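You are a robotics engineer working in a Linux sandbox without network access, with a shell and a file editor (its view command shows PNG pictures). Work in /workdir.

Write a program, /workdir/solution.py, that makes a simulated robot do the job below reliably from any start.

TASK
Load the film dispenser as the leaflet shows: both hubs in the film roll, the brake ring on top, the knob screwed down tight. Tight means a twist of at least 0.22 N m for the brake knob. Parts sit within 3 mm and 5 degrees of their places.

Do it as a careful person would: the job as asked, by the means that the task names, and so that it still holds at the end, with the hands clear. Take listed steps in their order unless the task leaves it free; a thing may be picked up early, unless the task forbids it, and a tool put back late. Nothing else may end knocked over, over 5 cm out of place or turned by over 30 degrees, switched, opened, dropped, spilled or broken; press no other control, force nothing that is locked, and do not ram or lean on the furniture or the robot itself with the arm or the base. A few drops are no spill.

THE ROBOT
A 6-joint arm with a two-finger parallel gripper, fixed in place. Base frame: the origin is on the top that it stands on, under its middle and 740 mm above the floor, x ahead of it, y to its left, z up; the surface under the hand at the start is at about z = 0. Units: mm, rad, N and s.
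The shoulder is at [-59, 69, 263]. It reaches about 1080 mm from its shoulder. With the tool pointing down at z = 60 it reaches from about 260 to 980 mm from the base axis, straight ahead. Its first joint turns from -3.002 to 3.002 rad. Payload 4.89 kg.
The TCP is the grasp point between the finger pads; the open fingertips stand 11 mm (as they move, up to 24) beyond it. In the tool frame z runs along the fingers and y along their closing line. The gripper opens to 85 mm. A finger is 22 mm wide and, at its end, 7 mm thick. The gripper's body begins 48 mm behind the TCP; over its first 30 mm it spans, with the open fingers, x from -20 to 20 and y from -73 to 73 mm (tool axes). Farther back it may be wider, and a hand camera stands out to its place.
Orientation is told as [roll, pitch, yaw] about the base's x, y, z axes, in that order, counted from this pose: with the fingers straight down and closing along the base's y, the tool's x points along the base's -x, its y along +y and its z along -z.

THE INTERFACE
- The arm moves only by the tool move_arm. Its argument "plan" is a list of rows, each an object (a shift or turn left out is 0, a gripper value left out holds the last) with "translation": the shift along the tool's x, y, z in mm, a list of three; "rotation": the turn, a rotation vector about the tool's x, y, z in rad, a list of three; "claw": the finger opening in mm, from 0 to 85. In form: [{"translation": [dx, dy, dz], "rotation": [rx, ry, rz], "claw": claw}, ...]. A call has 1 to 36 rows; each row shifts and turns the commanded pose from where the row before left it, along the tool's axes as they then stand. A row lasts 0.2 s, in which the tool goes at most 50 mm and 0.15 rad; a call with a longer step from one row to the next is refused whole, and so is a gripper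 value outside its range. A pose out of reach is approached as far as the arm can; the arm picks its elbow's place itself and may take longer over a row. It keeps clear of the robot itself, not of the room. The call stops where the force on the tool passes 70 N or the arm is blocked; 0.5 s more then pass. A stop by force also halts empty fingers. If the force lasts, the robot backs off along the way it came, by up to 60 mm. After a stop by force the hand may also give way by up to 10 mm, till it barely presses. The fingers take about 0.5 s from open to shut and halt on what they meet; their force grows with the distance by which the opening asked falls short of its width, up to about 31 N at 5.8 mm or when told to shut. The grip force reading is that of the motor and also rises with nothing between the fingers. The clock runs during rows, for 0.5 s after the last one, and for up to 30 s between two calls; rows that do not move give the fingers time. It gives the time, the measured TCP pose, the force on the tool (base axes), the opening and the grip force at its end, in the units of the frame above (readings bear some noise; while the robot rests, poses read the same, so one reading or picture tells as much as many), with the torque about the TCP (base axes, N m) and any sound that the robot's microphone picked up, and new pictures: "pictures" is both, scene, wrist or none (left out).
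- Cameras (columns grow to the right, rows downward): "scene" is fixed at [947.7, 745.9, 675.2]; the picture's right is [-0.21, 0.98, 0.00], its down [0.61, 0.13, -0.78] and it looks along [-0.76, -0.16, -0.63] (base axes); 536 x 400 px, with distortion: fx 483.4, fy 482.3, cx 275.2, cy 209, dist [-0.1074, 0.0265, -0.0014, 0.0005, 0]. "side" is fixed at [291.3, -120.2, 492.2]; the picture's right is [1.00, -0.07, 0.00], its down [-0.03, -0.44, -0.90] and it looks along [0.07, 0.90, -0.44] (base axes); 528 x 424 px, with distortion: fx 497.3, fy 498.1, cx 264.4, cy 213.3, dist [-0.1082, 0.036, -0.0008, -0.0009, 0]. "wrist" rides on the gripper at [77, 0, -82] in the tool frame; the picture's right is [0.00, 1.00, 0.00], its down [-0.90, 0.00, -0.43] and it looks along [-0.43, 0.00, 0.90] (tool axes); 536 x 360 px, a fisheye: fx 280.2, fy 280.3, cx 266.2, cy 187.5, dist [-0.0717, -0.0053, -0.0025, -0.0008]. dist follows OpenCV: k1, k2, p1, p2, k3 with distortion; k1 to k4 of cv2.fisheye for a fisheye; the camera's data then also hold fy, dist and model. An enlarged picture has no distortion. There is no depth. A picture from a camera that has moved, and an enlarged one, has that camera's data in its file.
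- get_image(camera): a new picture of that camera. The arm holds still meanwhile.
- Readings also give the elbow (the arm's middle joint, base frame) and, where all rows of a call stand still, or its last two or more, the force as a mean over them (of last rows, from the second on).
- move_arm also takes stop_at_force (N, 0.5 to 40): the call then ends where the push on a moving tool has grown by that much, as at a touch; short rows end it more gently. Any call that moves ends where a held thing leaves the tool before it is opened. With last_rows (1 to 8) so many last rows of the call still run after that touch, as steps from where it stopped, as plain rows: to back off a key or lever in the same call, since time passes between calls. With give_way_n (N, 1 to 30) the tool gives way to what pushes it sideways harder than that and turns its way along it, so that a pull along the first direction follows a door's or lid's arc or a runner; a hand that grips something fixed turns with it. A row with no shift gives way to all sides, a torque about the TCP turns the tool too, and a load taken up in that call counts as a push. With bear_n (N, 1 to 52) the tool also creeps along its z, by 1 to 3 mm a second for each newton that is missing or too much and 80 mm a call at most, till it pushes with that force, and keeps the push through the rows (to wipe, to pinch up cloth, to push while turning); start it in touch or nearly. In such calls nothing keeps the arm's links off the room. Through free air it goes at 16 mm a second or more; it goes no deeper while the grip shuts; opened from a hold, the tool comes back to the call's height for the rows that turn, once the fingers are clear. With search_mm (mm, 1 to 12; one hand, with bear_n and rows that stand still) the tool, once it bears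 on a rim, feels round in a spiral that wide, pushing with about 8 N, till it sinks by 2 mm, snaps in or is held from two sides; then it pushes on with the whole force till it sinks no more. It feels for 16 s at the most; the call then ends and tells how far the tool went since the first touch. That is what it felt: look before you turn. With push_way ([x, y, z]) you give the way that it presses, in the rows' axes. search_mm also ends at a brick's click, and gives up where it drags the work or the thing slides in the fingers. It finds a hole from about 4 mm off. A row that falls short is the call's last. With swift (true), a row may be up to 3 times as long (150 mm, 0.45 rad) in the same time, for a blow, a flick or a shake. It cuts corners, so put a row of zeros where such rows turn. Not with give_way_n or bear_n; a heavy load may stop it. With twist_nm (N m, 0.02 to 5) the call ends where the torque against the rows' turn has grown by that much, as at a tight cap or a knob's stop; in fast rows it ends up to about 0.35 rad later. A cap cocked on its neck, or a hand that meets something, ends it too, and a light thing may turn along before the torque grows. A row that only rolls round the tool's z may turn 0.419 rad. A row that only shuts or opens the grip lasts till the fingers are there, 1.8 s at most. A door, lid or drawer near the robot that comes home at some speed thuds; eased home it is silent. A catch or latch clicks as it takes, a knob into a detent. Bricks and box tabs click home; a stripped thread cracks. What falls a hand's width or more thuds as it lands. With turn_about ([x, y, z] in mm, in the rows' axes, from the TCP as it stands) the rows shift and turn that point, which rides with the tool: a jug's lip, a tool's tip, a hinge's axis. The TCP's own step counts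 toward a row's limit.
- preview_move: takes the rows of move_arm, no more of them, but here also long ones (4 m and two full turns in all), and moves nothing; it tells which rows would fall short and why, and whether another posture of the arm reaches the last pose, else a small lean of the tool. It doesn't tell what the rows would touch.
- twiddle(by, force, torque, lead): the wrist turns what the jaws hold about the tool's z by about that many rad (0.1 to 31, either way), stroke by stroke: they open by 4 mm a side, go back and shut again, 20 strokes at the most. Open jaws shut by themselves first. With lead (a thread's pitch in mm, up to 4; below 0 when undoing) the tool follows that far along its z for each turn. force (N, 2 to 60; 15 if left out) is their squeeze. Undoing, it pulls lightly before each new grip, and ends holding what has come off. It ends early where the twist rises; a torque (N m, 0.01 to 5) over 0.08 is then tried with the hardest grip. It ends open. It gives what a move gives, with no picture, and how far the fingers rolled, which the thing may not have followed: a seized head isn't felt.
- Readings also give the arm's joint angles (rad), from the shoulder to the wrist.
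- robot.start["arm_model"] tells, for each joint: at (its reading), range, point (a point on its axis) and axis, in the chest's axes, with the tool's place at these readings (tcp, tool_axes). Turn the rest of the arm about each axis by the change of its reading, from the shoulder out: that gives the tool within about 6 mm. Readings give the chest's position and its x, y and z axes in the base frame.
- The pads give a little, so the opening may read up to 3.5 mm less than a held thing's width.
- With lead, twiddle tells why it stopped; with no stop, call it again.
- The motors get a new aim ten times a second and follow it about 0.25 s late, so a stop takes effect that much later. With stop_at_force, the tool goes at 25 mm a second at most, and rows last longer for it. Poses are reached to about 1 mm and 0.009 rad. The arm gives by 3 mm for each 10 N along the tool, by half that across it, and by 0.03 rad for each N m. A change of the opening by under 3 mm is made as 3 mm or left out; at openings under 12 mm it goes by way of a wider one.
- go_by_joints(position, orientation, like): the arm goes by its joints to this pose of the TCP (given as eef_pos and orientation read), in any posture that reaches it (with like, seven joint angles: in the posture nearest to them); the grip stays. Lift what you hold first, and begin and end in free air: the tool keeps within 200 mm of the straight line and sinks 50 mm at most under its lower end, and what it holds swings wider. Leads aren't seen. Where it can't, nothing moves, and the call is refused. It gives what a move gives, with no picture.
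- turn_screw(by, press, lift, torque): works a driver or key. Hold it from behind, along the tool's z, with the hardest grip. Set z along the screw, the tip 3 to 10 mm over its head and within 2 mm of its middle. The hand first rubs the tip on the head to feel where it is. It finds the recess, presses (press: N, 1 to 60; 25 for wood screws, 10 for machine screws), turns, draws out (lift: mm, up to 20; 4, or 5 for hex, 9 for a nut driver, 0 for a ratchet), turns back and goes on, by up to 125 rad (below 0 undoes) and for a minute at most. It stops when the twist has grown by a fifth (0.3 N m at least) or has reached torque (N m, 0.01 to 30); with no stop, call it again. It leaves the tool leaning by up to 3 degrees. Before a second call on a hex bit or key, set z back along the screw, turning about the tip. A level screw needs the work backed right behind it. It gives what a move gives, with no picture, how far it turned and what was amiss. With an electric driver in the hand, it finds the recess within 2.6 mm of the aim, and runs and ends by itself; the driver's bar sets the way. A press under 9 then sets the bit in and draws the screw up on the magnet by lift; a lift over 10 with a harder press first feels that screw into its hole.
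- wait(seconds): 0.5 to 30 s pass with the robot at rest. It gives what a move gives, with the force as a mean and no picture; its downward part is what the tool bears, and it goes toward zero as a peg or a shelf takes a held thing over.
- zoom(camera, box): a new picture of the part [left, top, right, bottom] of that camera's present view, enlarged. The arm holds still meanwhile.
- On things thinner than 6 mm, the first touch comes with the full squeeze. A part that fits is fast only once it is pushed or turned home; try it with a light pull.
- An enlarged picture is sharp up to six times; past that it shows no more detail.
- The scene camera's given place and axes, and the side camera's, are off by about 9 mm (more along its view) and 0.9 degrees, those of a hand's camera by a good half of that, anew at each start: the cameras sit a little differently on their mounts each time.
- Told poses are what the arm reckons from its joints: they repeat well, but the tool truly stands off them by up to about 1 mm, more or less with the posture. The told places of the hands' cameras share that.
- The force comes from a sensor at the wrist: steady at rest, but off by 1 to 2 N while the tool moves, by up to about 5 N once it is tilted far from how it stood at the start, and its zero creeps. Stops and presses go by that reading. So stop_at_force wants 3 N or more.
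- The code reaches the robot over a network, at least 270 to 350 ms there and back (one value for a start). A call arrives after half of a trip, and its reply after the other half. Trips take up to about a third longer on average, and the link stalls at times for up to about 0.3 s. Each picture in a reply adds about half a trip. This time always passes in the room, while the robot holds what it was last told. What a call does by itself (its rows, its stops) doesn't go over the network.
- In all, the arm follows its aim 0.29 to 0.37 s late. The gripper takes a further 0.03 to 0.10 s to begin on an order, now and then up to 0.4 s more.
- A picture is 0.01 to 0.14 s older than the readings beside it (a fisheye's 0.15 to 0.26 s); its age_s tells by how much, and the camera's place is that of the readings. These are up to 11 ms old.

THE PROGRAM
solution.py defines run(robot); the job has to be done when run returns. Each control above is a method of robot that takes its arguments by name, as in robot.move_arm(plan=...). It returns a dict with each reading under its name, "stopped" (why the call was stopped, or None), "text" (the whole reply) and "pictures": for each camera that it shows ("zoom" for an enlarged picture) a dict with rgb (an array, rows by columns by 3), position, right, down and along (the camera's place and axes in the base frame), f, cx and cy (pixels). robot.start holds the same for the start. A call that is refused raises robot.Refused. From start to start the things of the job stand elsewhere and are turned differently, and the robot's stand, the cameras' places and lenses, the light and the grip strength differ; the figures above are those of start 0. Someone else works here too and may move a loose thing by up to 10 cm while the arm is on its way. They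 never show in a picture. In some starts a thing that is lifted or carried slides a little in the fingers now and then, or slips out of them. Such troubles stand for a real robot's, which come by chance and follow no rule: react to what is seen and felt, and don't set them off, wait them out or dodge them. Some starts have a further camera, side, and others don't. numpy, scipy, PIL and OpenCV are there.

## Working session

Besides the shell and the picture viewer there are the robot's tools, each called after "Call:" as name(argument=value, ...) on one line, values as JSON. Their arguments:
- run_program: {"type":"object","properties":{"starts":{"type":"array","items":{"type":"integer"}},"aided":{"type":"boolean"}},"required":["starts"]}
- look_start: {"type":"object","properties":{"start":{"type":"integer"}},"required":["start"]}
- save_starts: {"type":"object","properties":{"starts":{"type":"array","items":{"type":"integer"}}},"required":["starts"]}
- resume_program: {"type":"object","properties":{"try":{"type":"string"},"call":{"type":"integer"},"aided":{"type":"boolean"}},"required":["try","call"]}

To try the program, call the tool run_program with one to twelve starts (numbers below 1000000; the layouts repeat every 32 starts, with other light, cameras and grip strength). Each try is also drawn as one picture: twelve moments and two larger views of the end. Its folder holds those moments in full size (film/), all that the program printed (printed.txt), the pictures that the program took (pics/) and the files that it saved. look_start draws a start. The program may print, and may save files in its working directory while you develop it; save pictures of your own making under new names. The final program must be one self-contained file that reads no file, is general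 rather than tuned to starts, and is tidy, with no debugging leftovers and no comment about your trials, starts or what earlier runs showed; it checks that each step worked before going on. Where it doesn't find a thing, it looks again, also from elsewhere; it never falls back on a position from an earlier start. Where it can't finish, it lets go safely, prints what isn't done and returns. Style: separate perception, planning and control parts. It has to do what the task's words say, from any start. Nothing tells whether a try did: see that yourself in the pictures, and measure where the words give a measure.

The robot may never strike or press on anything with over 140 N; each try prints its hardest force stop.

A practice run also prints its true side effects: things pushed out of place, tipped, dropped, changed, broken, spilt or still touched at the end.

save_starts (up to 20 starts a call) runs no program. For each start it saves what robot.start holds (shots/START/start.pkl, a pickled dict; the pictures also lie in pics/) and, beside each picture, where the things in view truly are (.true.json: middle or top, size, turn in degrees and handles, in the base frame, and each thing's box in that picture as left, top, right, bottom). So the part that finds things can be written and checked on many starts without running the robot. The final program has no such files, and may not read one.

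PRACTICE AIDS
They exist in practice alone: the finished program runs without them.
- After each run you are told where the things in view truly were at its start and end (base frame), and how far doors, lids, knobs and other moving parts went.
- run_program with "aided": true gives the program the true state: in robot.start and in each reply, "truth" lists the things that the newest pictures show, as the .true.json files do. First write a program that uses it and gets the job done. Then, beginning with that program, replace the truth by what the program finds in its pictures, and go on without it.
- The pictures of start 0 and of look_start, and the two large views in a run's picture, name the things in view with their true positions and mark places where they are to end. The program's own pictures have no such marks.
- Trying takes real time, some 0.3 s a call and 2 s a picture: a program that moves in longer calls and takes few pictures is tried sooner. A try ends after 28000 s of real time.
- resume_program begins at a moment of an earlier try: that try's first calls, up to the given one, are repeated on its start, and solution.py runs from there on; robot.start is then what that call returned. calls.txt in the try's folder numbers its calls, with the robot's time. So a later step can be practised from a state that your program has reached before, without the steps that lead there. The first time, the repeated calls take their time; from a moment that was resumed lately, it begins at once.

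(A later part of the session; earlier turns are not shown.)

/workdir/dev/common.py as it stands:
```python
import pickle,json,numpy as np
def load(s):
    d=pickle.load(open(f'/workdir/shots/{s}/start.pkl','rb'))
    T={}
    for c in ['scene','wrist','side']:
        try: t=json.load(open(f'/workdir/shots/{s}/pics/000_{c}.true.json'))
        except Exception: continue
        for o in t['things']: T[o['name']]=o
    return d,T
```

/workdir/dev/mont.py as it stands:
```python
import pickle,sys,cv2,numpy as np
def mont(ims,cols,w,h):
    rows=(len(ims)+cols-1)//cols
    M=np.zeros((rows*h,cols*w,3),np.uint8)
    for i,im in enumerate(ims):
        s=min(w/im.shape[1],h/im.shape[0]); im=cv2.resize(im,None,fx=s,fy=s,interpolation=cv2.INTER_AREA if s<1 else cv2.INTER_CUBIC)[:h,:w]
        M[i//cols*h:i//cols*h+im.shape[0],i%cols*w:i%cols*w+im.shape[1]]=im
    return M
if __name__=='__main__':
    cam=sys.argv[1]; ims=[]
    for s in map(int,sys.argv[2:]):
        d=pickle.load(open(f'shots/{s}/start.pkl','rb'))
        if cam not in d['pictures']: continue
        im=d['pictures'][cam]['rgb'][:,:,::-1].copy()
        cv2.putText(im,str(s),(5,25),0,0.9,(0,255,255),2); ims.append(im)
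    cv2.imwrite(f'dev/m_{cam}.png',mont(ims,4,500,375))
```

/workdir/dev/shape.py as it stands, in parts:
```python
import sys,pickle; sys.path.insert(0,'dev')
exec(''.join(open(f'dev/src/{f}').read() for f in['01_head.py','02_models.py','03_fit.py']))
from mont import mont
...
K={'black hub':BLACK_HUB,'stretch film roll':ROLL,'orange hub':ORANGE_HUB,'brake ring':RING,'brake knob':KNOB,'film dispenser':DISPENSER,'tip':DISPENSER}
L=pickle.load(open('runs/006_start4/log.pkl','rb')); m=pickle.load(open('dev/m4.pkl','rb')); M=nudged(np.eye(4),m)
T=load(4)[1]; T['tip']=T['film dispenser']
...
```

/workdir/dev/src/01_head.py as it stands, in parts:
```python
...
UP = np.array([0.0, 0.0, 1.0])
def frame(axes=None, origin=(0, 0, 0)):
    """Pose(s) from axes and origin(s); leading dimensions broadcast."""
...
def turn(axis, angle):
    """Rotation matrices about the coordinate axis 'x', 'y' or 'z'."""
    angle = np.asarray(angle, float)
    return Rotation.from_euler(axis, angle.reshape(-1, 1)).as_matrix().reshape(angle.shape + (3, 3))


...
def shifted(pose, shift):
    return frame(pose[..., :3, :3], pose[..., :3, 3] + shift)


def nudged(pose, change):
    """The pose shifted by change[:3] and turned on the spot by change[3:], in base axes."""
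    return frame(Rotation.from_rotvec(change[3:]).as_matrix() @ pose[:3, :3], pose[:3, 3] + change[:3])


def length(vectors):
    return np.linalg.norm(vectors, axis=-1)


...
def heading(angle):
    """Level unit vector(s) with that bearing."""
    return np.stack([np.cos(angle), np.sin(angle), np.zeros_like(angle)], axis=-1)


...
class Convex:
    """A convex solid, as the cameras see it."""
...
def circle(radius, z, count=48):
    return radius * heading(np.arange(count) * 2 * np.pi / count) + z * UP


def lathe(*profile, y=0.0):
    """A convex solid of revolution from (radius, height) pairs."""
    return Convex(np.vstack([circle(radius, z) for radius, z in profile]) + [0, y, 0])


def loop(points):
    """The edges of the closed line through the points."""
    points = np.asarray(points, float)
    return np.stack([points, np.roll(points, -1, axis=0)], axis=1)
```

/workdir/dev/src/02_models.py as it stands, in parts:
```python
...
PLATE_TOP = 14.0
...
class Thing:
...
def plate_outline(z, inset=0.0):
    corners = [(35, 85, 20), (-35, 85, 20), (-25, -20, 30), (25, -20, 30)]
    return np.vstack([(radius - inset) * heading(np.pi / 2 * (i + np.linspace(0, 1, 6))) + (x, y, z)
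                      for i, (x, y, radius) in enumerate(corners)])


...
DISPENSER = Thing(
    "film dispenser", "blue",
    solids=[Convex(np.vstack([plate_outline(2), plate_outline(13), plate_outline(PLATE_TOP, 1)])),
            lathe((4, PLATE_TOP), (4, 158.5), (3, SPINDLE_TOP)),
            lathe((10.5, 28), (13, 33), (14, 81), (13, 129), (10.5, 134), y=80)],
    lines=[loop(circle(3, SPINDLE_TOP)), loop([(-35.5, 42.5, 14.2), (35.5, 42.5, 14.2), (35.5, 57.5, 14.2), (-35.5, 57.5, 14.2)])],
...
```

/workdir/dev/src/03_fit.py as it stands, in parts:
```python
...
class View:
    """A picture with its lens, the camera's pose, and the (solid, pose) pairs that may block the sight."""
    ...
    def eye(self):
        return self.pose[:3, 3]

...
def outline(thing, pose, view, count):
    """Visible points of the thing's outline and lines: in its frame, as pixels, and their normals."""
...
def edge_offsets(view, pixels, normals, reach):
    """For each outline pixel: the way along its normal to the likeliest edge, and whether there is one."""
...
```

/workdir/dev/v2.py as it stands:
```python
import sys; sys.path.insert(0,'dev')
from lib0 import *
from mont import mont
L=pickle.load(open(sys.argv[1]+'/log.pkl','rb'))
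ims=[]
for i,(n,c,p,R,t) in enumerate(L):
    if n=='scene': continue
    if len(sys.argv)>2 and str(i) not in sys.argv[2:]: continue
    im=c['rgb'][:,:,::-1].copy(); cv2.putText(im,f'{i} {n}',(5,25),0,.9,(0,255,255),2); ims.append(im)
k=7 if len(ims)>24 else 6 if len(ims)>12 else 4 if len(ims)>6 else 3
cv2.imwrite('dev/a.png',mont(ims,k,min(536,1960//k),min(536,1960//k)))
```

```bash
cd /workdir && python dev/shape.py && python - <<'E'
import pickle
for r in ['006_start4','007_start27','005_start15']:
    L=pickle.load(open(f'runs/{r}/log.pkl','rb'))
    print(r,[(i,l[0]) for i,l in enumerate(L)])
E
```

```text
0 film dispenser 0.75 0.88 [-0.41  0.78  1.39] [ 0.03 -0.01  0.73] 0.04 0.05
1 tip 0.65 0.97 [0.66 0.16 0.19] [ 0.11 -0.11  0.59] 0.03 0.04
2 film dispenser 0.76 0.91 [ 0.28 -0.87  1.95] [ 0.04 -0.04  0.99] 0.03 0.05
3 tip 0.66 0.86 [-0.56 -1.    3.67] [0.14 0.26 0.78] 0.02 0.05
4 film dispenser 0.75 0.90 [-0.45 -0.23 -0.14] [-0.05  0.03  0.39] 0.03 0.05
5 tip 0.64 0.58 [ 5.67 -1.48  7.34] [0.1  0.02 1.11] 0.03 0.05
6 brake knob 0.65 0.45 [-4.17  4.93 -9.1 ] [-0.    0.   -0.69] 0.03 0.04
7 brake knob 0.62 0.44 [ 0.68 -0.99 -1.96] [-0.   -0.   -9.04] 0.03 0.05
8 brake knob 0.71 0.53 [ 0.6   2.57 -0.59] [-0.   -0.01  4.24] 0.03 0.05
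10 black hub 0.79 0.95 [ 0.34 -0.06  1.29] [-0.02 -0.02  0.  ] 0.03 0.05
11 black hub 0.75 0.92 [-0.02  0.29  1.63] [0.03 0.01 0.  ] 0.03 0.05
12 black hub 0.76 0.93 [-0.37 -1.21  1.26] [-0.   -0.04  0.  ] 0.02 0.04
14 brake ring 0.78 0.99 [ 0.27 -0.1   1.66] [ 0.01  0.   -0.  ] 0.03 0.05
15 brake ring 0.77 0.95 [-0.53  0.84  1.77] [ 0.01 -0.01  0.  ] 0.03 0.05
16 brake ring 0.81 0.98 [-0.69 -1.29  1.57] [-0.01 -0.02  0.  ] 0.02 0.04
18 stretch film roll 0.72 0.83 [-0.11  0.57 -1.74] [0.02 0.02 0.  ] 0.03 0.04
19 stretch film roll 0.77 0.78 [ 0.75 -0.21 -0.8 ] [-0.01 -0.05  0.  ] 0.03 0.04
20 stretch film roll 0.68 0.90 [ 0.79 -0.01 -0.45] [ 0.04 -0.06  0.  ] 0.03 0.04
22 orange hub 0.78 0.85 [-0.46 -0.99  0.97] [-0.02 -0.01  0.  ] 0.03 0.05
23 orange hub 0.77 0.86 [-1.63 -0.55  1.17] [-0.02 -0.    0.  ] 0.03 0.04
24 orange hub 0.76 0.91 [-1.22 -1.01  1.05] [-0.01 -0.02  0.  ] 0.03 0.04
006_start4 [(0, 'film dispenser'), (1, 'tip'), (2, 'film dispenser'), (3, 'tip'), (4, 'film dispenser'), (5, 'tip'), (6, 'brake knob'), (7, 'brake knob'), (8, 'brake knob'), (9, 'wide'), (10, 'black hub'), (11, 'black hub'), (12, 'black hub'), (13, 'wide'), (14, 'brake ring'), (15, 'brake ring'), (16, 'brake ring'), (17, 'wide'), (18, 'stretch film roll'), (19, 'stretch film roll'), (20, 'stretch film roll'), (21, 'wide'), (22, 'orange hub'), (23, 'orange hub'), (24, 'orange hub'), (25, 'wide')]
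007_start27 [(0, 'scene'), (1, 'black hub'), (2, 'black hub gripped'), (3, 'film dispenser'), (4, 'black hub held'), (5, 'scene'), (6, 'side'), (7, 'scene'), (8, 'scene'), (9, 'stretch film roll'), (10, 'stretch film roll gripped'), (11, 'film dispenser'), (12, 'stretch film roll held'), (13, 'scene'), (14, 'side'), (15, 'scene'), (16, 'scene'), (17, 'orange hub'), (18, 'orange hub gripped'), (19, 'film dispenser'), (20, 'orange hub held'), (21, 'scene'), (22, 'side'), (23, 'scene'), (24, 'scene'), (25, 'brake ring'), (26, 'brake ring gripped'), (27, 'film dispenser'), (28, 'brake ring held'), (29, 'scene'), (30, 'side'), (31, 'scene'), (32, 'scene'), (33, 'brake knob'), (34, 'brake knob gripped'), (35, 'film dispenser'), (36, 'brake knob held'), (37, 'side'), (38, 'side'), (39, 'scene'), (40, 'side'), (41, 'scene'), (42, 'side'), (43, 'scene'), (44, 'side'), (45, 'scene'), (46, 'side'), (47, 'end')]
005_start15 [(0, 'orange hub'), (1, 'orange hub'), (2, 'orange hub'), (3, 'orange hub'), (4, 'orange hub'), (5, 'film dispenser'), (6, 'film dispenser'), (7, 'scene'), (8, 'black hub'), (9, 'black hub'), (10, 'black hub gripped'), (11, 'film dispenser'), (12, 'black hub held'), (13, 'side'), (14, 'scene'), (15, 'side'), (16, 'scene'), (17, 'scene'), (18, 'stretch film roll'), (19, 'stretch film roll'), (20, 'stretch film roll gripped'), (21, 'film dispenser'), (22, 'stretch film roll held'), (23, 'side'), (24, 'scene'), (25, 'side'), (26, 'scene'), (27, 'scene'), (28, 'orange hub'), (29, 'orange hub'), (30, 'orange hub gripped'), (31, 'film dispenser'), (32, 'orange hub held'), (33, 'side'), (34, 'scene'), (35, 'side'), (36, 'scene'), (37, 'scene'), (38, 'brake ring'), (39, 'brake ring'), (40, 'brake ring gripped'), (41, 'film dispenser'), (42, 'brake ring held'), (43, 'side'),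 (44, 'scene'), (45, 'side'), (46, 'scene'), (47, 'scene'), (48, 'brake knob'), (49, 'brake knob'), (50, 'brake knob gripped'), (51, 'film dispenser'), (52, 'brake knob held'), (53, 'side'), (54, 'side'), (55, 'scene'), (56, 'side'), (57, 'scene'), (58, 'side'), (59, 'scene'), (60, 'side'), (61, 'scene'), (62, 'side')]
```

View /workdir/dev/a.png

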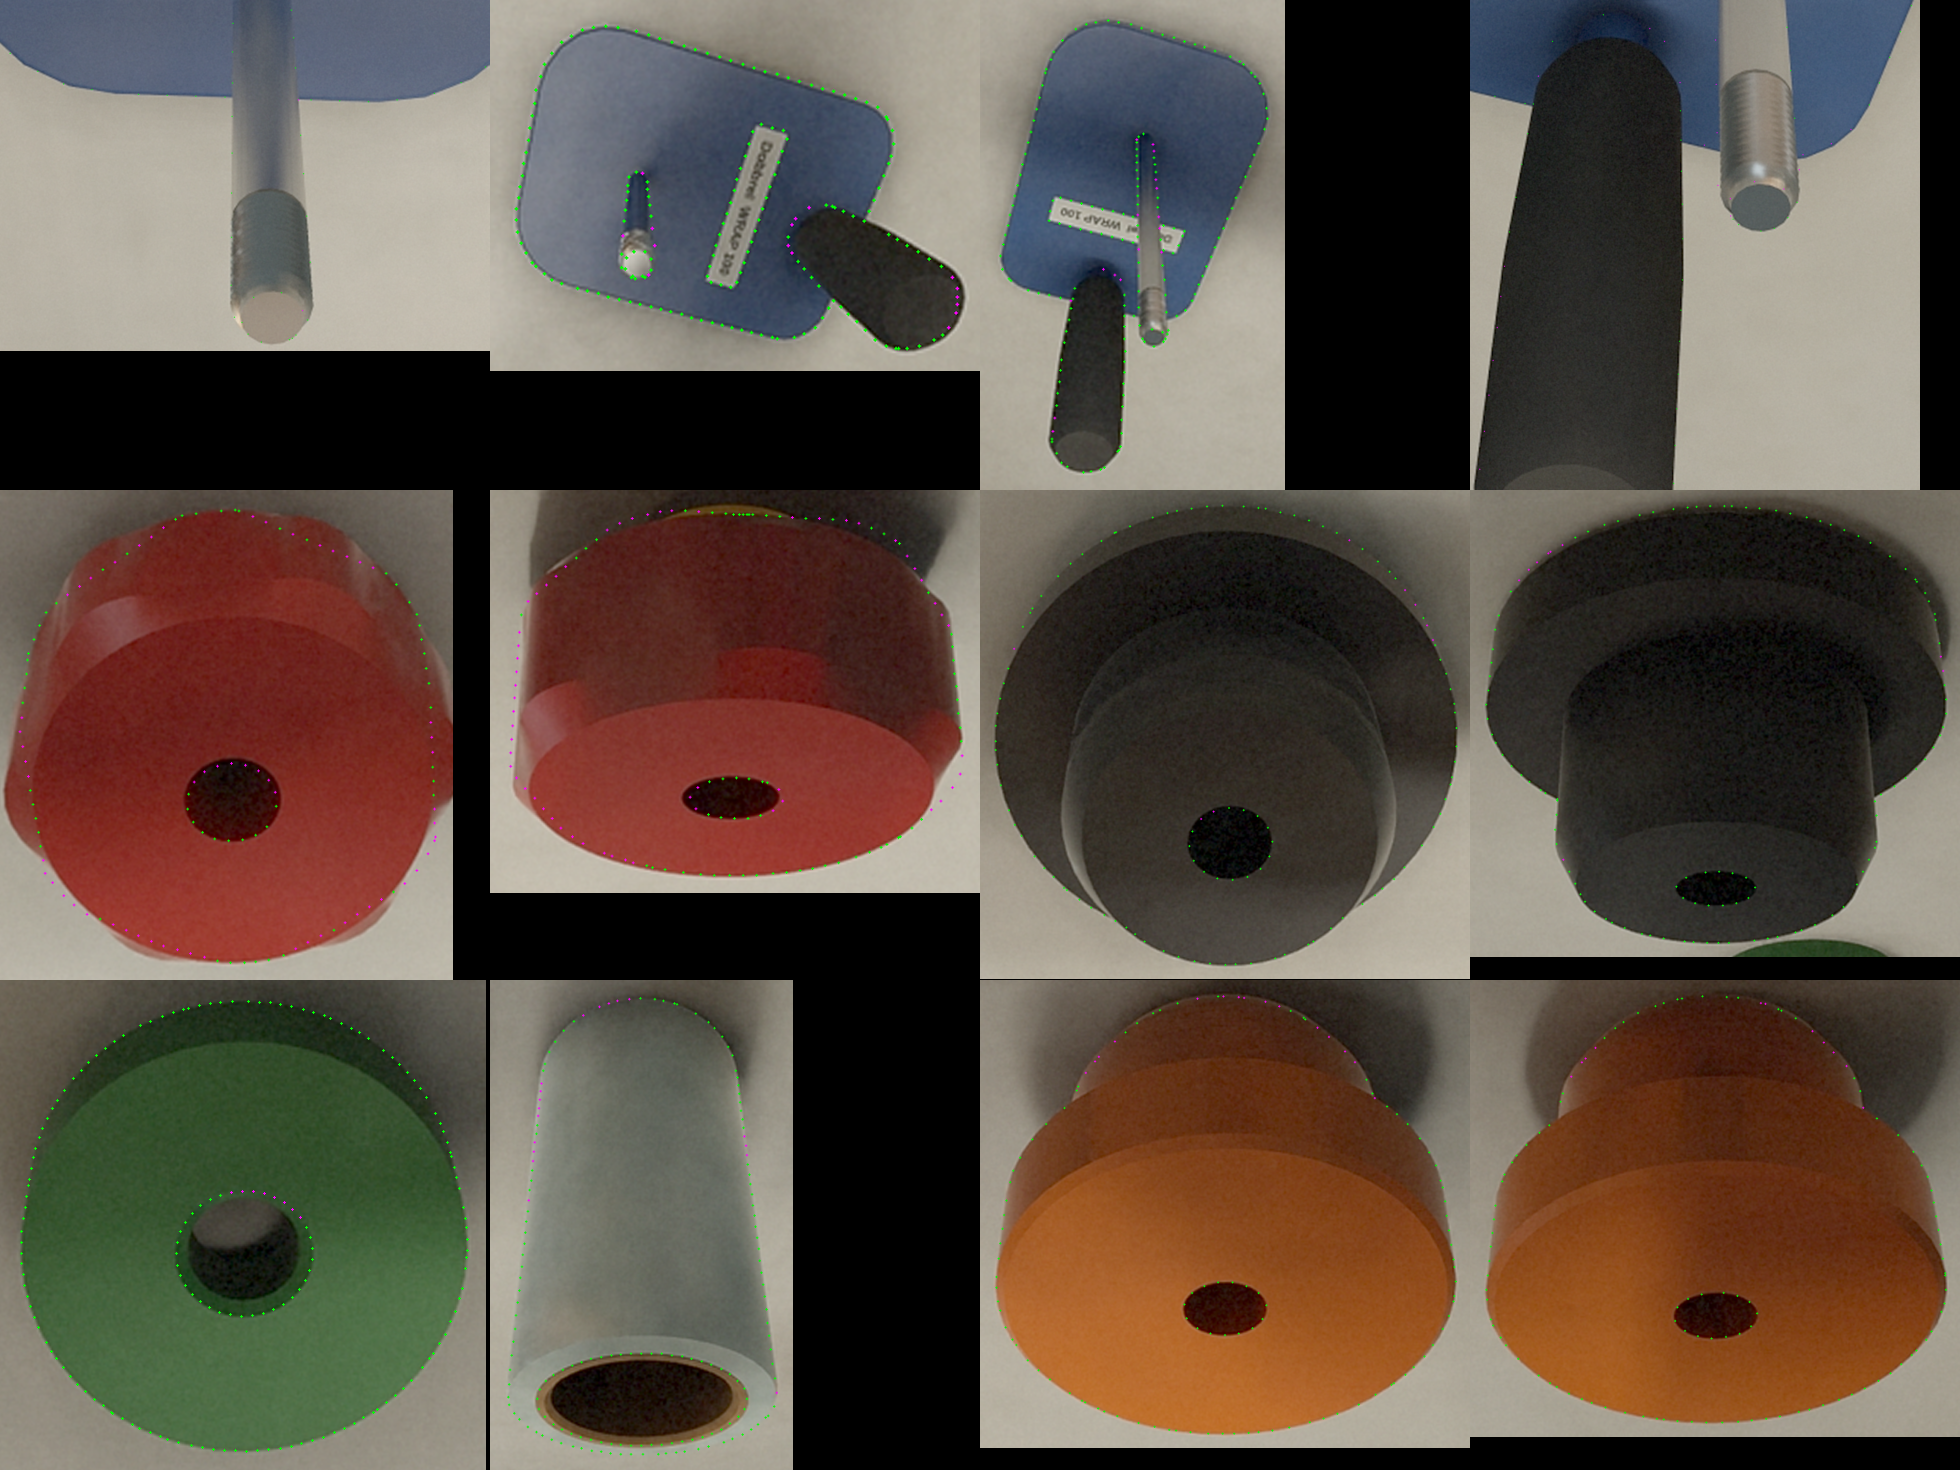

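```bash
cd /workdir && cat > dev/bundle.py <<'E'
import sys,pickle; sys.path.insert(0,'dev')
exec(''.join(open(f'dev/src/{f}').read() for f in['01_head.py','02_models.py','03_fit.py']))
from mont import mont
from common import load
from scipy.spatial import cKDTree
np.set_printoptions(precision=2,suppress=True,linewidth=200)
def lobe(a,R,rl,z0,z1,z2,z3,rt):
    c=circle(rl,0,24)+[R-rl,0,0]
    c=c[c[:,0]>R-rl-0.1]
    def cl(z,r): 
        q=c*np.minimum(1,r/length(c))[:,None]; return q+z*UP
    return Convex(np.vstack([cl(z0,rt),cl(z1,99),cl(z2,99),cl(z3,rt)])@turn('z',a).T)
def mk(n,s):
    if n=='brake knob':
        R,rl,z0,z1,z2,rt,rh,rn=s
        return Thing(n,'red',[lathe((rn,0),(rn,z0)),lathe((rt,z0),(rt,25))]+[lobe(i*np.pi/3,R,rl,z0,z1,z2,25,rt) for i in range(6)],[loop(circle(rh,25))],[],period=np.pi/3)
    if n=='black hub':
        r0,z0,r1,z1,r2,rh=s
        return Thing(n,'',[lathe((r0,0),(r0,z0)),lathe((r1,z0),(r1,z1),(r2,32))],[loop(circle(rh,32))],[])
    if n=='orange hub':
        r0,z0,r1,z1,r2,r3,rh=s
        return Thing(n,'',[lathe((r0,0),(r1,z0),(r1,z1)),lathe((r2,z1),(r2,33),(r3,34))],[loop(circle(rh,34))],[])
    if n=='brake ring':
        return Thing(n,'',[lathe((s[0],0),(s[0],s[1]))],[loop(circle(s[2],s[1]))],[])
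    if n=='stretch film roll':
        r,dz,rc,ri=s
        return Thing(n,'',[lathe((r,dz),(r,100-dz)),lathe((rc,0),(rc,100))],[loop(circle(rc,100))],[])
    a,b,c,d,e,f,g,h,i,j,k,l,m,o=s
    T=Thing(n,'',[Convex(np.vstack([plate_outline(a), plate_outline(13), plate_outline(PLATE_TOP, 1)])),
            lathe((b, PLATE_TOP), (b, 158.5), (3, c)),
            lathe((10.5, d), (e, d+5), (f, 81), (e, g-5), (h, g), y=i)],
    [loop(circle(j, c)), loop([(-k, l, o), (k, l, o), (k, m, o), (-k, m, o)])],[],period=6.28)
    return T
S={'brake knob':[21,9,7,9,22,18,4.3,10],'black hub':[28,10,18.7,26,15.7,4.5],'orange hub':[15.7,6,18.7,22,25,24,4.5],'brake ring':[18,10,5.5],'stretch film roll':[28,2,22,20],'film dispenser':[2,4,161,28,13,14,134,10.5,80,3,35.5,42.5,57.5,14.2]}
L=pickle.load(open('runs/006_start4/log.pkl','rb')); m=np.array(pickle.load(open('dev/m4.pkl','rb')))
T=load(4)[1]
obs=[(('film dispenser' if n=='tip' else n),c,i) for i,(n,c,p,R,_) in enumerate(L) if n!='wide']
names=list(S); x=[*m]; idx={}; sig=[20,20,20,.05,.05,.05]
for n in names:
    c=np.array(T[n]['centre'],float); y=np.radians(T[n]['yaw'])
    if n=='film dispenser': c+=turn('z',y)@[0,-27.5,0]
    if n=='brake knob': y+=float(sys.argv[1])
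    idx[n]=(len(x),len(x)+3+len(S[n])); x+=[c[0],c[1],y]+S[n]; sig+=[1,1,.3]+[1.0]*len(S[n])
views=[View(c) for n,c,i in obs]
vo=len(x); x+=[0]*3*len(obs); sig+=[.4]*3*len(obs)
x=np.array(x,float); x0=x.copy(); sig=np.array(sig)
cache={}
def out(k,x,count):
    n=obs[k][0]; a,b=idx[n]; v=views[k]; v.pose=shifted(v.told@nudged(np.eye(4),x[:6]),x[vo+3*k:vo+3*k+3])
    key=(n,tuple(x[a+3:b]))
    if key not in cache: cache[key]=mk(n,x[a+3:b])
    th=cache[key]
    global DISPENSER
    if n=='film dispenser': DISPENSER=th
    return outline(th,frame(turn('z',x[a+2]),(x[a],x[a+1],0)),v,count)
for it,reach in enumerate([14,10,7,5,4,3,3,3]):
    H=np.diag(sig**-2.); g=-(x-x0)/sig**2; sup=[]
    for k in range(len(obs)):
        _,px,nr=out(k,x,500); o,f=edge_offsets(views[k],px,nr,reach); E=(px+o[:,None]*nr)[f]
        def res(x):
            _,p,n=out(k,x,1500); d,j=cKDTree(p).query(px[f]); s=np.sign((n[j]*nr[f]).sum(1))
            return ((E-p[j])*n[j]).sum(1)*s
        r=res(x); a,b=idx[obs[k][0]]; cols=[*range(6),*range(a,b),*range(vo+3*k,vo+3*k+3)]; J=np.zeros((len(r),len(x)))
        for c in cols:
            h=1e-3 if c in(3,4,5) else 5e-3 if c==a+2 else .15; xx=x.copy(); xx[c]+=h; J[:,c]=np.clip(res(xx)-r,-3,3)/h
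        w=0.3/(1+(r/(reach*.4))**2)**2; H+=J.T@(w[:,None]*J); g-=J.T@(w*r); sup.append(np.mean(f&(abs(o)<1.5)))
    x+=np.linalg.solve(H,g); print(it,np.array(sup))
sd=np.sqrt(np.diag(np.linalg.inv(H)))
print('mount',x[:3],x[3:6]*57.3)
for n in names: a,b=idx[n]; print(n,x[a:a+3]-x0[a:a+3],x[a+3:b],sd[a+3:b])
print(x[vo:].reshape(-1,3).T)
pickle.dump(x[:6],open('dev/m4b.pkl','wb'))
ims=[]
for k,(n,c,i) in enumerate(obs):
    if i not in(1,3,4,5,6,7,8,12,18,20,23,24): continue
    im=cv2.resize((255*(c['rgb']/255.)**.6).astype(np.uint8)[:,:,::-1],None,fx=2,fy=2,interpolation=cv2.INTER_CUBIC)
    pts,px,nr=out(k,x,200); o,f=edge_offsets(views[k],px,nr,3)
    for q,ok in zip(px,f&(abs(o)<1.5)): cv2.circle(im,tuple(np.round(q*2+.5).astype(int)),2,(0,255,0) if ok else (255,0,255),-1)
    lo=np.maximum(px.min(0)*2-20,0).astype(int); hi=(px.max(0)*2+20).astype(int)
    ims.append(im[lo[1]:hi[1],lo[0]:hi[0]])
cv2.imwrite('dev/a.png',mont(ims,4,490,490))
E
time python dev/bundle.py 0.52
```

```text
0 [0.84 0.32 0.74 0.39 0.87 0.26 0.25 0.64 0.23 0.42 0.26 0.39 0.34 0.55 0.48 0.67 0.56 0.43 0.53 0.5  0.48]
1 [0.87 0.88 0.93 0.81 0.9  0.68 0.64 0.67 0.89 0.95 0.91 0.94 0.87 0.85 0.85 0.87 0.84 0.68 0.89 0.96 0.94]
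2 [0.97 0.94 0.94 0.85 0.91 0.85 0.67 0.69 0.96 0.96 0.93 0.94 0.87 0.85 0.94 0.99 0.98 0.75 0.98 1.   0.97]
3 [0.97 0.95 0.94 0.96 0.92 0.88 0.69 0.69 0.96 0.97 0.93 0.94 0.98 0.93 0.98 0.99 0.98 0.77 0.99 1.   0.97]
4 [0.99 0.94 0.93 0.97 0.91 0.89 0.73 0.7  0.96 0.97 0.93 0.94 0.99 0.94 0.98 0.99 0.98 0.78 0.99 1.   0.98]
5 [0.99 0.97 0.93 0.98 0.9  0.89 0.69 0.72 0.93 0.98 0.93 0.94 0.99 0.96 0.98 0.99 0.99 0.82 0.99 0.99 0.97]
6 [0.98 0.96 0.94 0.98 0.91 0.88 0.7  0.75 0.94 0.98 0.94 0.94 0.99 0.96 0.98 0.99 0.99 0.87 0.99 1.   0.97]
7 [0.98 0.97 0.95 0.97 0.92 0.88 0.7  0.75 0.91 0.98 0.94 0.94 0.99 0.96 0.98 1.   0.99 0.88 0.99 1.   0.97]
mount [ -3.96  -0.87 -12.58] [-0.1   0.21 -0.4 ]
brake knob [-0.4   0.43 -0.  ] [20.91  9.23  6.52  9.62 20.88 18.05  4.29 10.32] [0.07 0.28 0.15 0.2  0.2  0.06 0.05 0.19]
black hub [0.06 0.14 0.02] [28.04  9.96 18.62 26.75 15.97  4.55] [0.06 0.1  0.08 0.25 0.06 0.03]
orange hub [-0.62  0.12  0.  ] [16.16  5.07 18.77 21.76 25.02 24.01  4.5 ] [0.08 0.21 0.07 0.11 0.05 0.08 0.04]
brake ring [-0.24  0.37  0.01] [18.04 10.16  5.57] [0.03 0.07 0.02]
stretch film roll [0.25 0.02 0.03] [27.89  1.01 22.07 20.  ] [0.07 0.12 0.05 1.  ]
film dispenser [ 0.05 -0.05  0.  ] [  2.83   3.99 160.96  27.74  13.79  14.87 131.7   10.03  83.49   2.99  35.15  43.06  57.22  14.49] [0.85 0.02 0.13 0.76 0.07 0.07 0.39 0.47 0.17 0.03 0.14 0.1  0.13 0.38]
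[[ 0.44 -0.15 -0.1   0.14 -0.07 -0.11  0.28 -0.06  0.11  0.39 -0.27  0.03  0.23 -0.07 -0.02  0.15 -0.11 -0.07  0.15  0.    0.14]
 [-0.25 -0.01  0.51  0.1  -0.23  0.01  0.22  0.24 -0.26 -0.29  0.2   0.15 -0.1  -0.01  0.18 -0.02 -0.    0.04  0.02  0.06 -0.02]
 [-0.11  0.01  0.01  0.05  0.48 -0.06  0.09 -0.15 -0.2   0.15 -0.16 -0.42  0.06  0.03 -0.28  0.12 -0.19  0.32  0.14 -0.17 -0.08]]
real	0m17.289s
user	0m30.901s
sys	0m1.588s
```

View /workdir/dev/a.png

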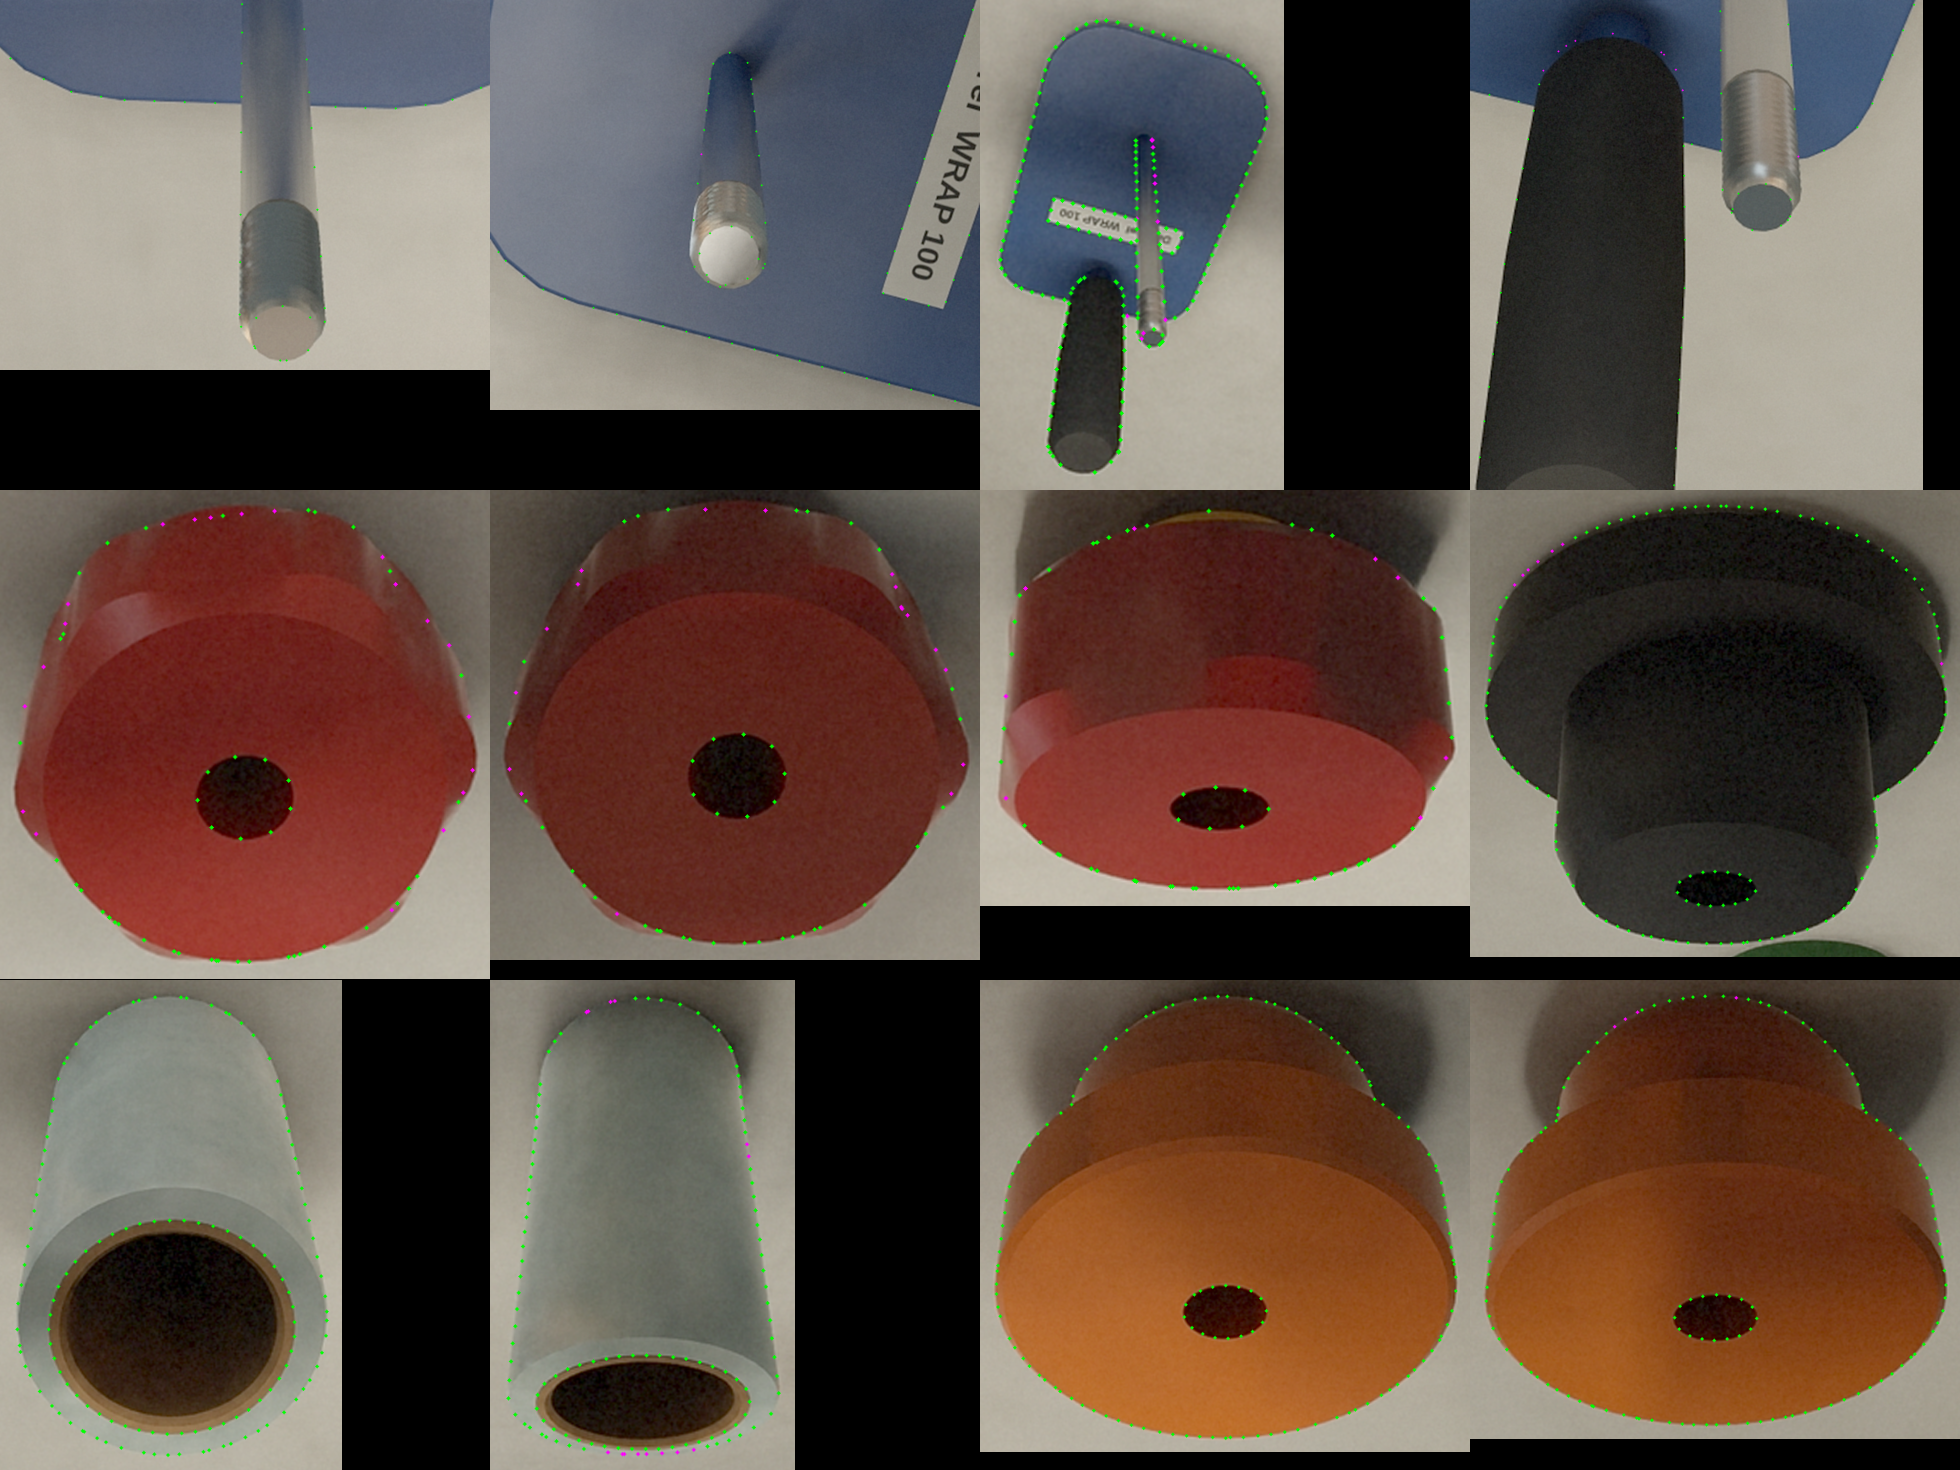

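```bash
cd /workdir && python - <<'E'
s=open('dev/bundle.py').read()
a=s.index("        R,rl,z0"); b=s.index("    if n=='black hub'")
s=s[:a]+'''        R,al,be,z0,z1,z2,rt,rb,rf,rh,rn=s
        ang=np.array([-be,-al,0,al,be])/21; ang=np.r_[ang,ang+np.pi]; rr=np.array([rf,R,R,R,rf]*2)
        bars=[Convex(np.vstack([heading(ang+i*np.pi/3)*np.minimum(rr,r)[:,None]+z*UP for r,z in[(rb,z0),(R,z1),(R,z2),(rt,25)]])) for i in range(3)]
        return Thing(n,'red',[lathe((rn,0),(rn,z0)),lathe((rf,z0),(rt,25))]+bars,[loop(circle(rh,25))],[],period=np.pi/3)
'''+s[b:]
s=s.replace("[21,9,7,9,22,18,4.3,10]","[21,3.5,9,6.5,9,21,18,19,18,4.3,10]").replace("[2,4,161,28,13,14,134,10.5,80,3,35.5,42.5,57.5,14.2]","[2,4,161,26,14,15,130,10.5,85,3,35,43,57,14.2]")
s=s.replace("out(k,x,500)","out(k,x,500 if obs[k][0]!='brake knob' else 1200)").replace("out(k,x,1500)","out(k,x,3000)").replace("out(k,x,200)","out(k,x,500)").replace("(1,3,4,5,6,7,8,12,18,20,23,24)","(0,2,4,6,7,8)").replace("mont(ims,4,490,490)","mont(ims,3,650,650)")
open('dev/bundle.py','w').write(s)
E
python dev/bundle.py 0.52
```

```text
0 [0.88 0.3  0.89 0.44 0.82 0.08 0.28 0.59 0.15 0.42 0.26 0.39 0.34 0.55 0.48 0.67 0.56 0.43 0.53 0.5  0.48]
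1 [0.97 0.81 0.96 0.71 0.92 0.66 0.61 0.63 0.88 0.96 0.9  0.94 0.86 0.85 0.85 0.86 0.85 0.62 0.9  0.95 0.94]
2 [0.99 0.93 0.97 0.85 0.93 0.9  0.64 0.68 0.92 0.96 0.93 0.93 0.87 0.86 0.92 0.99 0.98 0.75 0.98 0.99 0.97]
3 [0.98 0.93 0.97 0.93 0.93 0.88 0.65 0.7  0.93 0.98 0.94 0.94 0.98 0.93 0.98 0.99 0.98 0.75 0.99 0.99 0.98]
4 [0.97 0.96 0.96 0.92 0.93 0.95 0.7  0.69 0.96 0.98 0.94 0.94 0.99 0.94 0.98 0.99 0.99 0.78 0.99 1.   0.97]
5 [0.98 0.96 0.96 0.88 0.94 0.94 0.76 0.76 0.95 0.98 0.93 0.94 0.99 0.96 0.98 1.   0.99 0.82 0.99 1.   0.98]
6 [0.98 0.98 0.97 0.97 0.94 0.94 0.8  0.82 0.96 0.97 0.95 0.94 0.98 0.96 0.98 1.   0.99 0.87 0.99 0.99 0.97]
7 [0.98 0.94 0.96 0.97 0.95 0.92 0.83 0.83 0.95 0.98 0.93 0.94 0.98 0.96 0.98 1.   0.99 0.88 0.99 0.99 0.97]
mount [ -4.16  -1.02 -12.69] [-0.13  0.27 -0.51]
brake knob [-0.41  0.37 -0.01] [20.78  2.72  8.83  7.47  9.49 20.71 18.04 18.51 19.37  4.29 10.43] [0.05 0.14 0.2  0.1  0.13 0.11 0.04 0.2  0.06 0.03 0.11]
black hub [0.04 0.1  0.02] [28.05  9.97 18.62 26.75 15.98  4.55] [0.05 0.1  0.07 0.24 0.05 0.03]
orange hub [-0.67  0.02  0.  ] [16.17  5.06 18.77 21.75 25.03 24.03  4.5 ] [0.08 0.22 0.07 0.11 0.04 0.08 0.04]
brake ring [-0.21  0.35  0.01] [18.05 10.16  5.57] [0.03 0.07 0.02]
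stretch film roll [0.28 0.04 0.03] [27.88  0.97 22.09 20.  ] [0.06 0.12 0.05 1.  ]
film dispenser [ 0.1  -0.05  0.  ] [  2.75   3.98 160.79  28.12  13.88  14.93 130.13  10.79  84.07   3.    35.23  43.12  57.28  14.2 ] [0.81 0.02 0.13 0.34 0.07 0.07 0.48 0.53 0.17 0.04 0.17 0.12 0.15 0.46]
[[ 0.28 -0.07 -0.14  0.13  0.02  0.12  0.13  0.04 -0.    0.29 -0.25  0.05  0.17 -0.02 -0.01  0.12 -0.06 -0.04  0.03  0.05  0.15]
 [-0.21 -0.08  0.49  0.19 -0.16  0.06  0.26  0.03 -0.4  -0.3   0.09  0.23 -0.13 -0.09  0.28 -0.   -0.05  0.1   0.01  0.02 -0.02]
 [-0.06 -0.13 -0.09 -0.04  0.31  0.03 -0.04 -0.37 -0.09  0.19 -0.17 -0.38  0.11  0.04 -0.23  0.19 -0.15  0.39  0.17 -0.14 -0.06]]
```

View /workdir/dev/a.png

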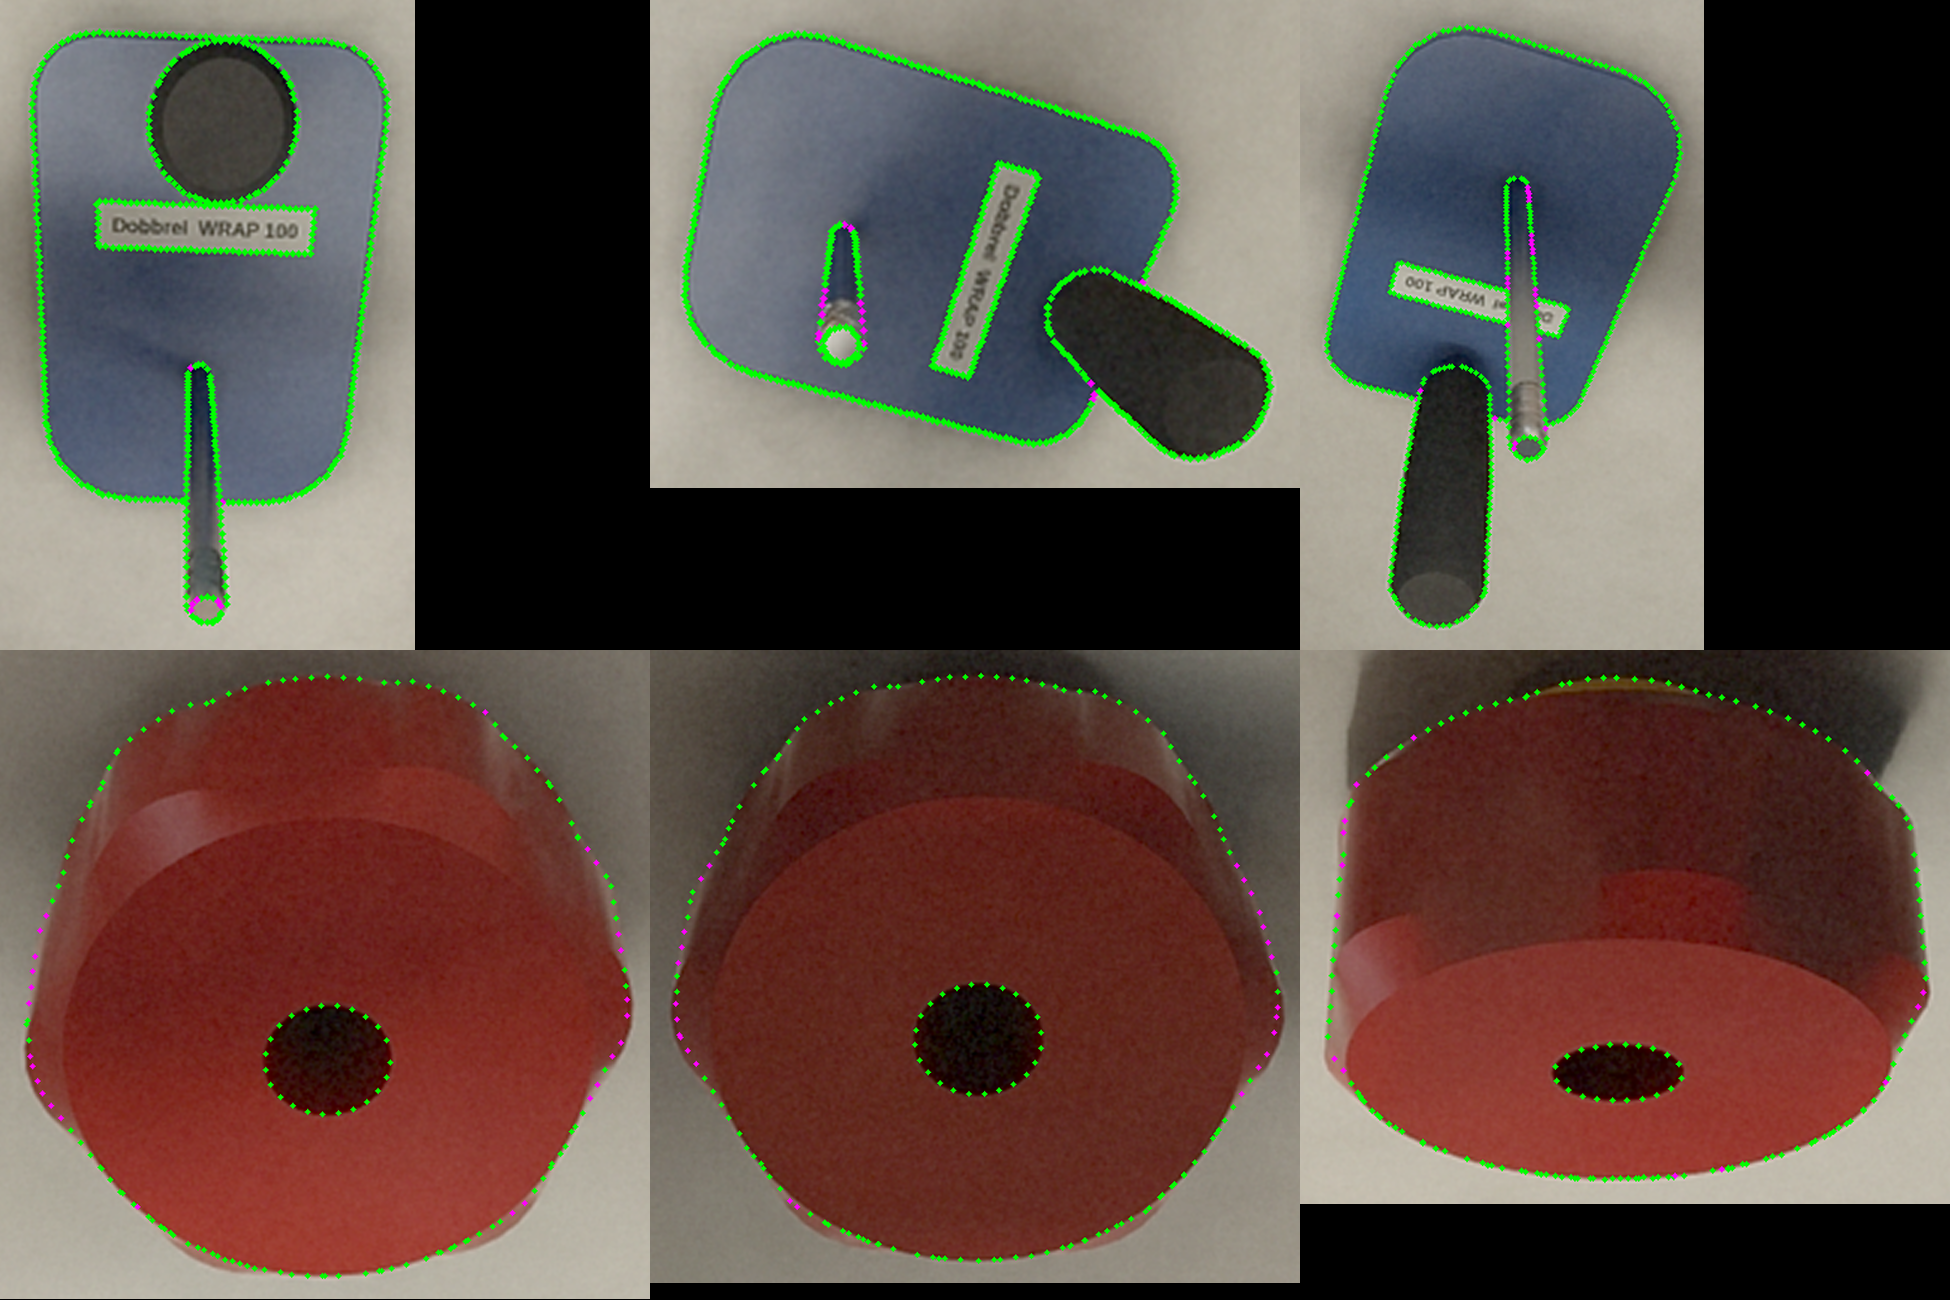

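```bash
cd /workdir && sed -i 's/\[21,3.5,9,6.5,9,21,18,19,18,4.3,10\]/[21,3.2,8,7.5,9.5,22,18,18.5,19,4.3,10.3]/; s/\[14,10,7,5,4,3,3,3\]/[8,6,5,4,4,3,3,3]/; s/m4.pkl/m4b.pkl/' dev/bundle.py && python dev/bundle.py 0.52 | sed -n '8,10p' && python dev/v2.py runs/007_start27 2 4 10 12 18 20 26 28 33 34 36 37 38 40 46 47
```

```text
7 [0.98 0.96 0.97 0.97 0.94 0.95 0.88 0.87 0.97 0.97 0.94 0.93 0.99 0.96 0.98 0.99 0.99 0.88 0.98 1.   0.97]
mount [ -3.88  -0.94 -12.58] [-0.11  0.19 -0.37]
brake knob [-0.33  0.54 -0.  ] [20.92  2.25  6.79  7.73  9.81 21.95 18.02 19.02 19.54  4.29 10.38] [0.05 0.13 0.2  0.09 0.14 0.1  0.05 0.19 0.05 0.03 0.12]
```

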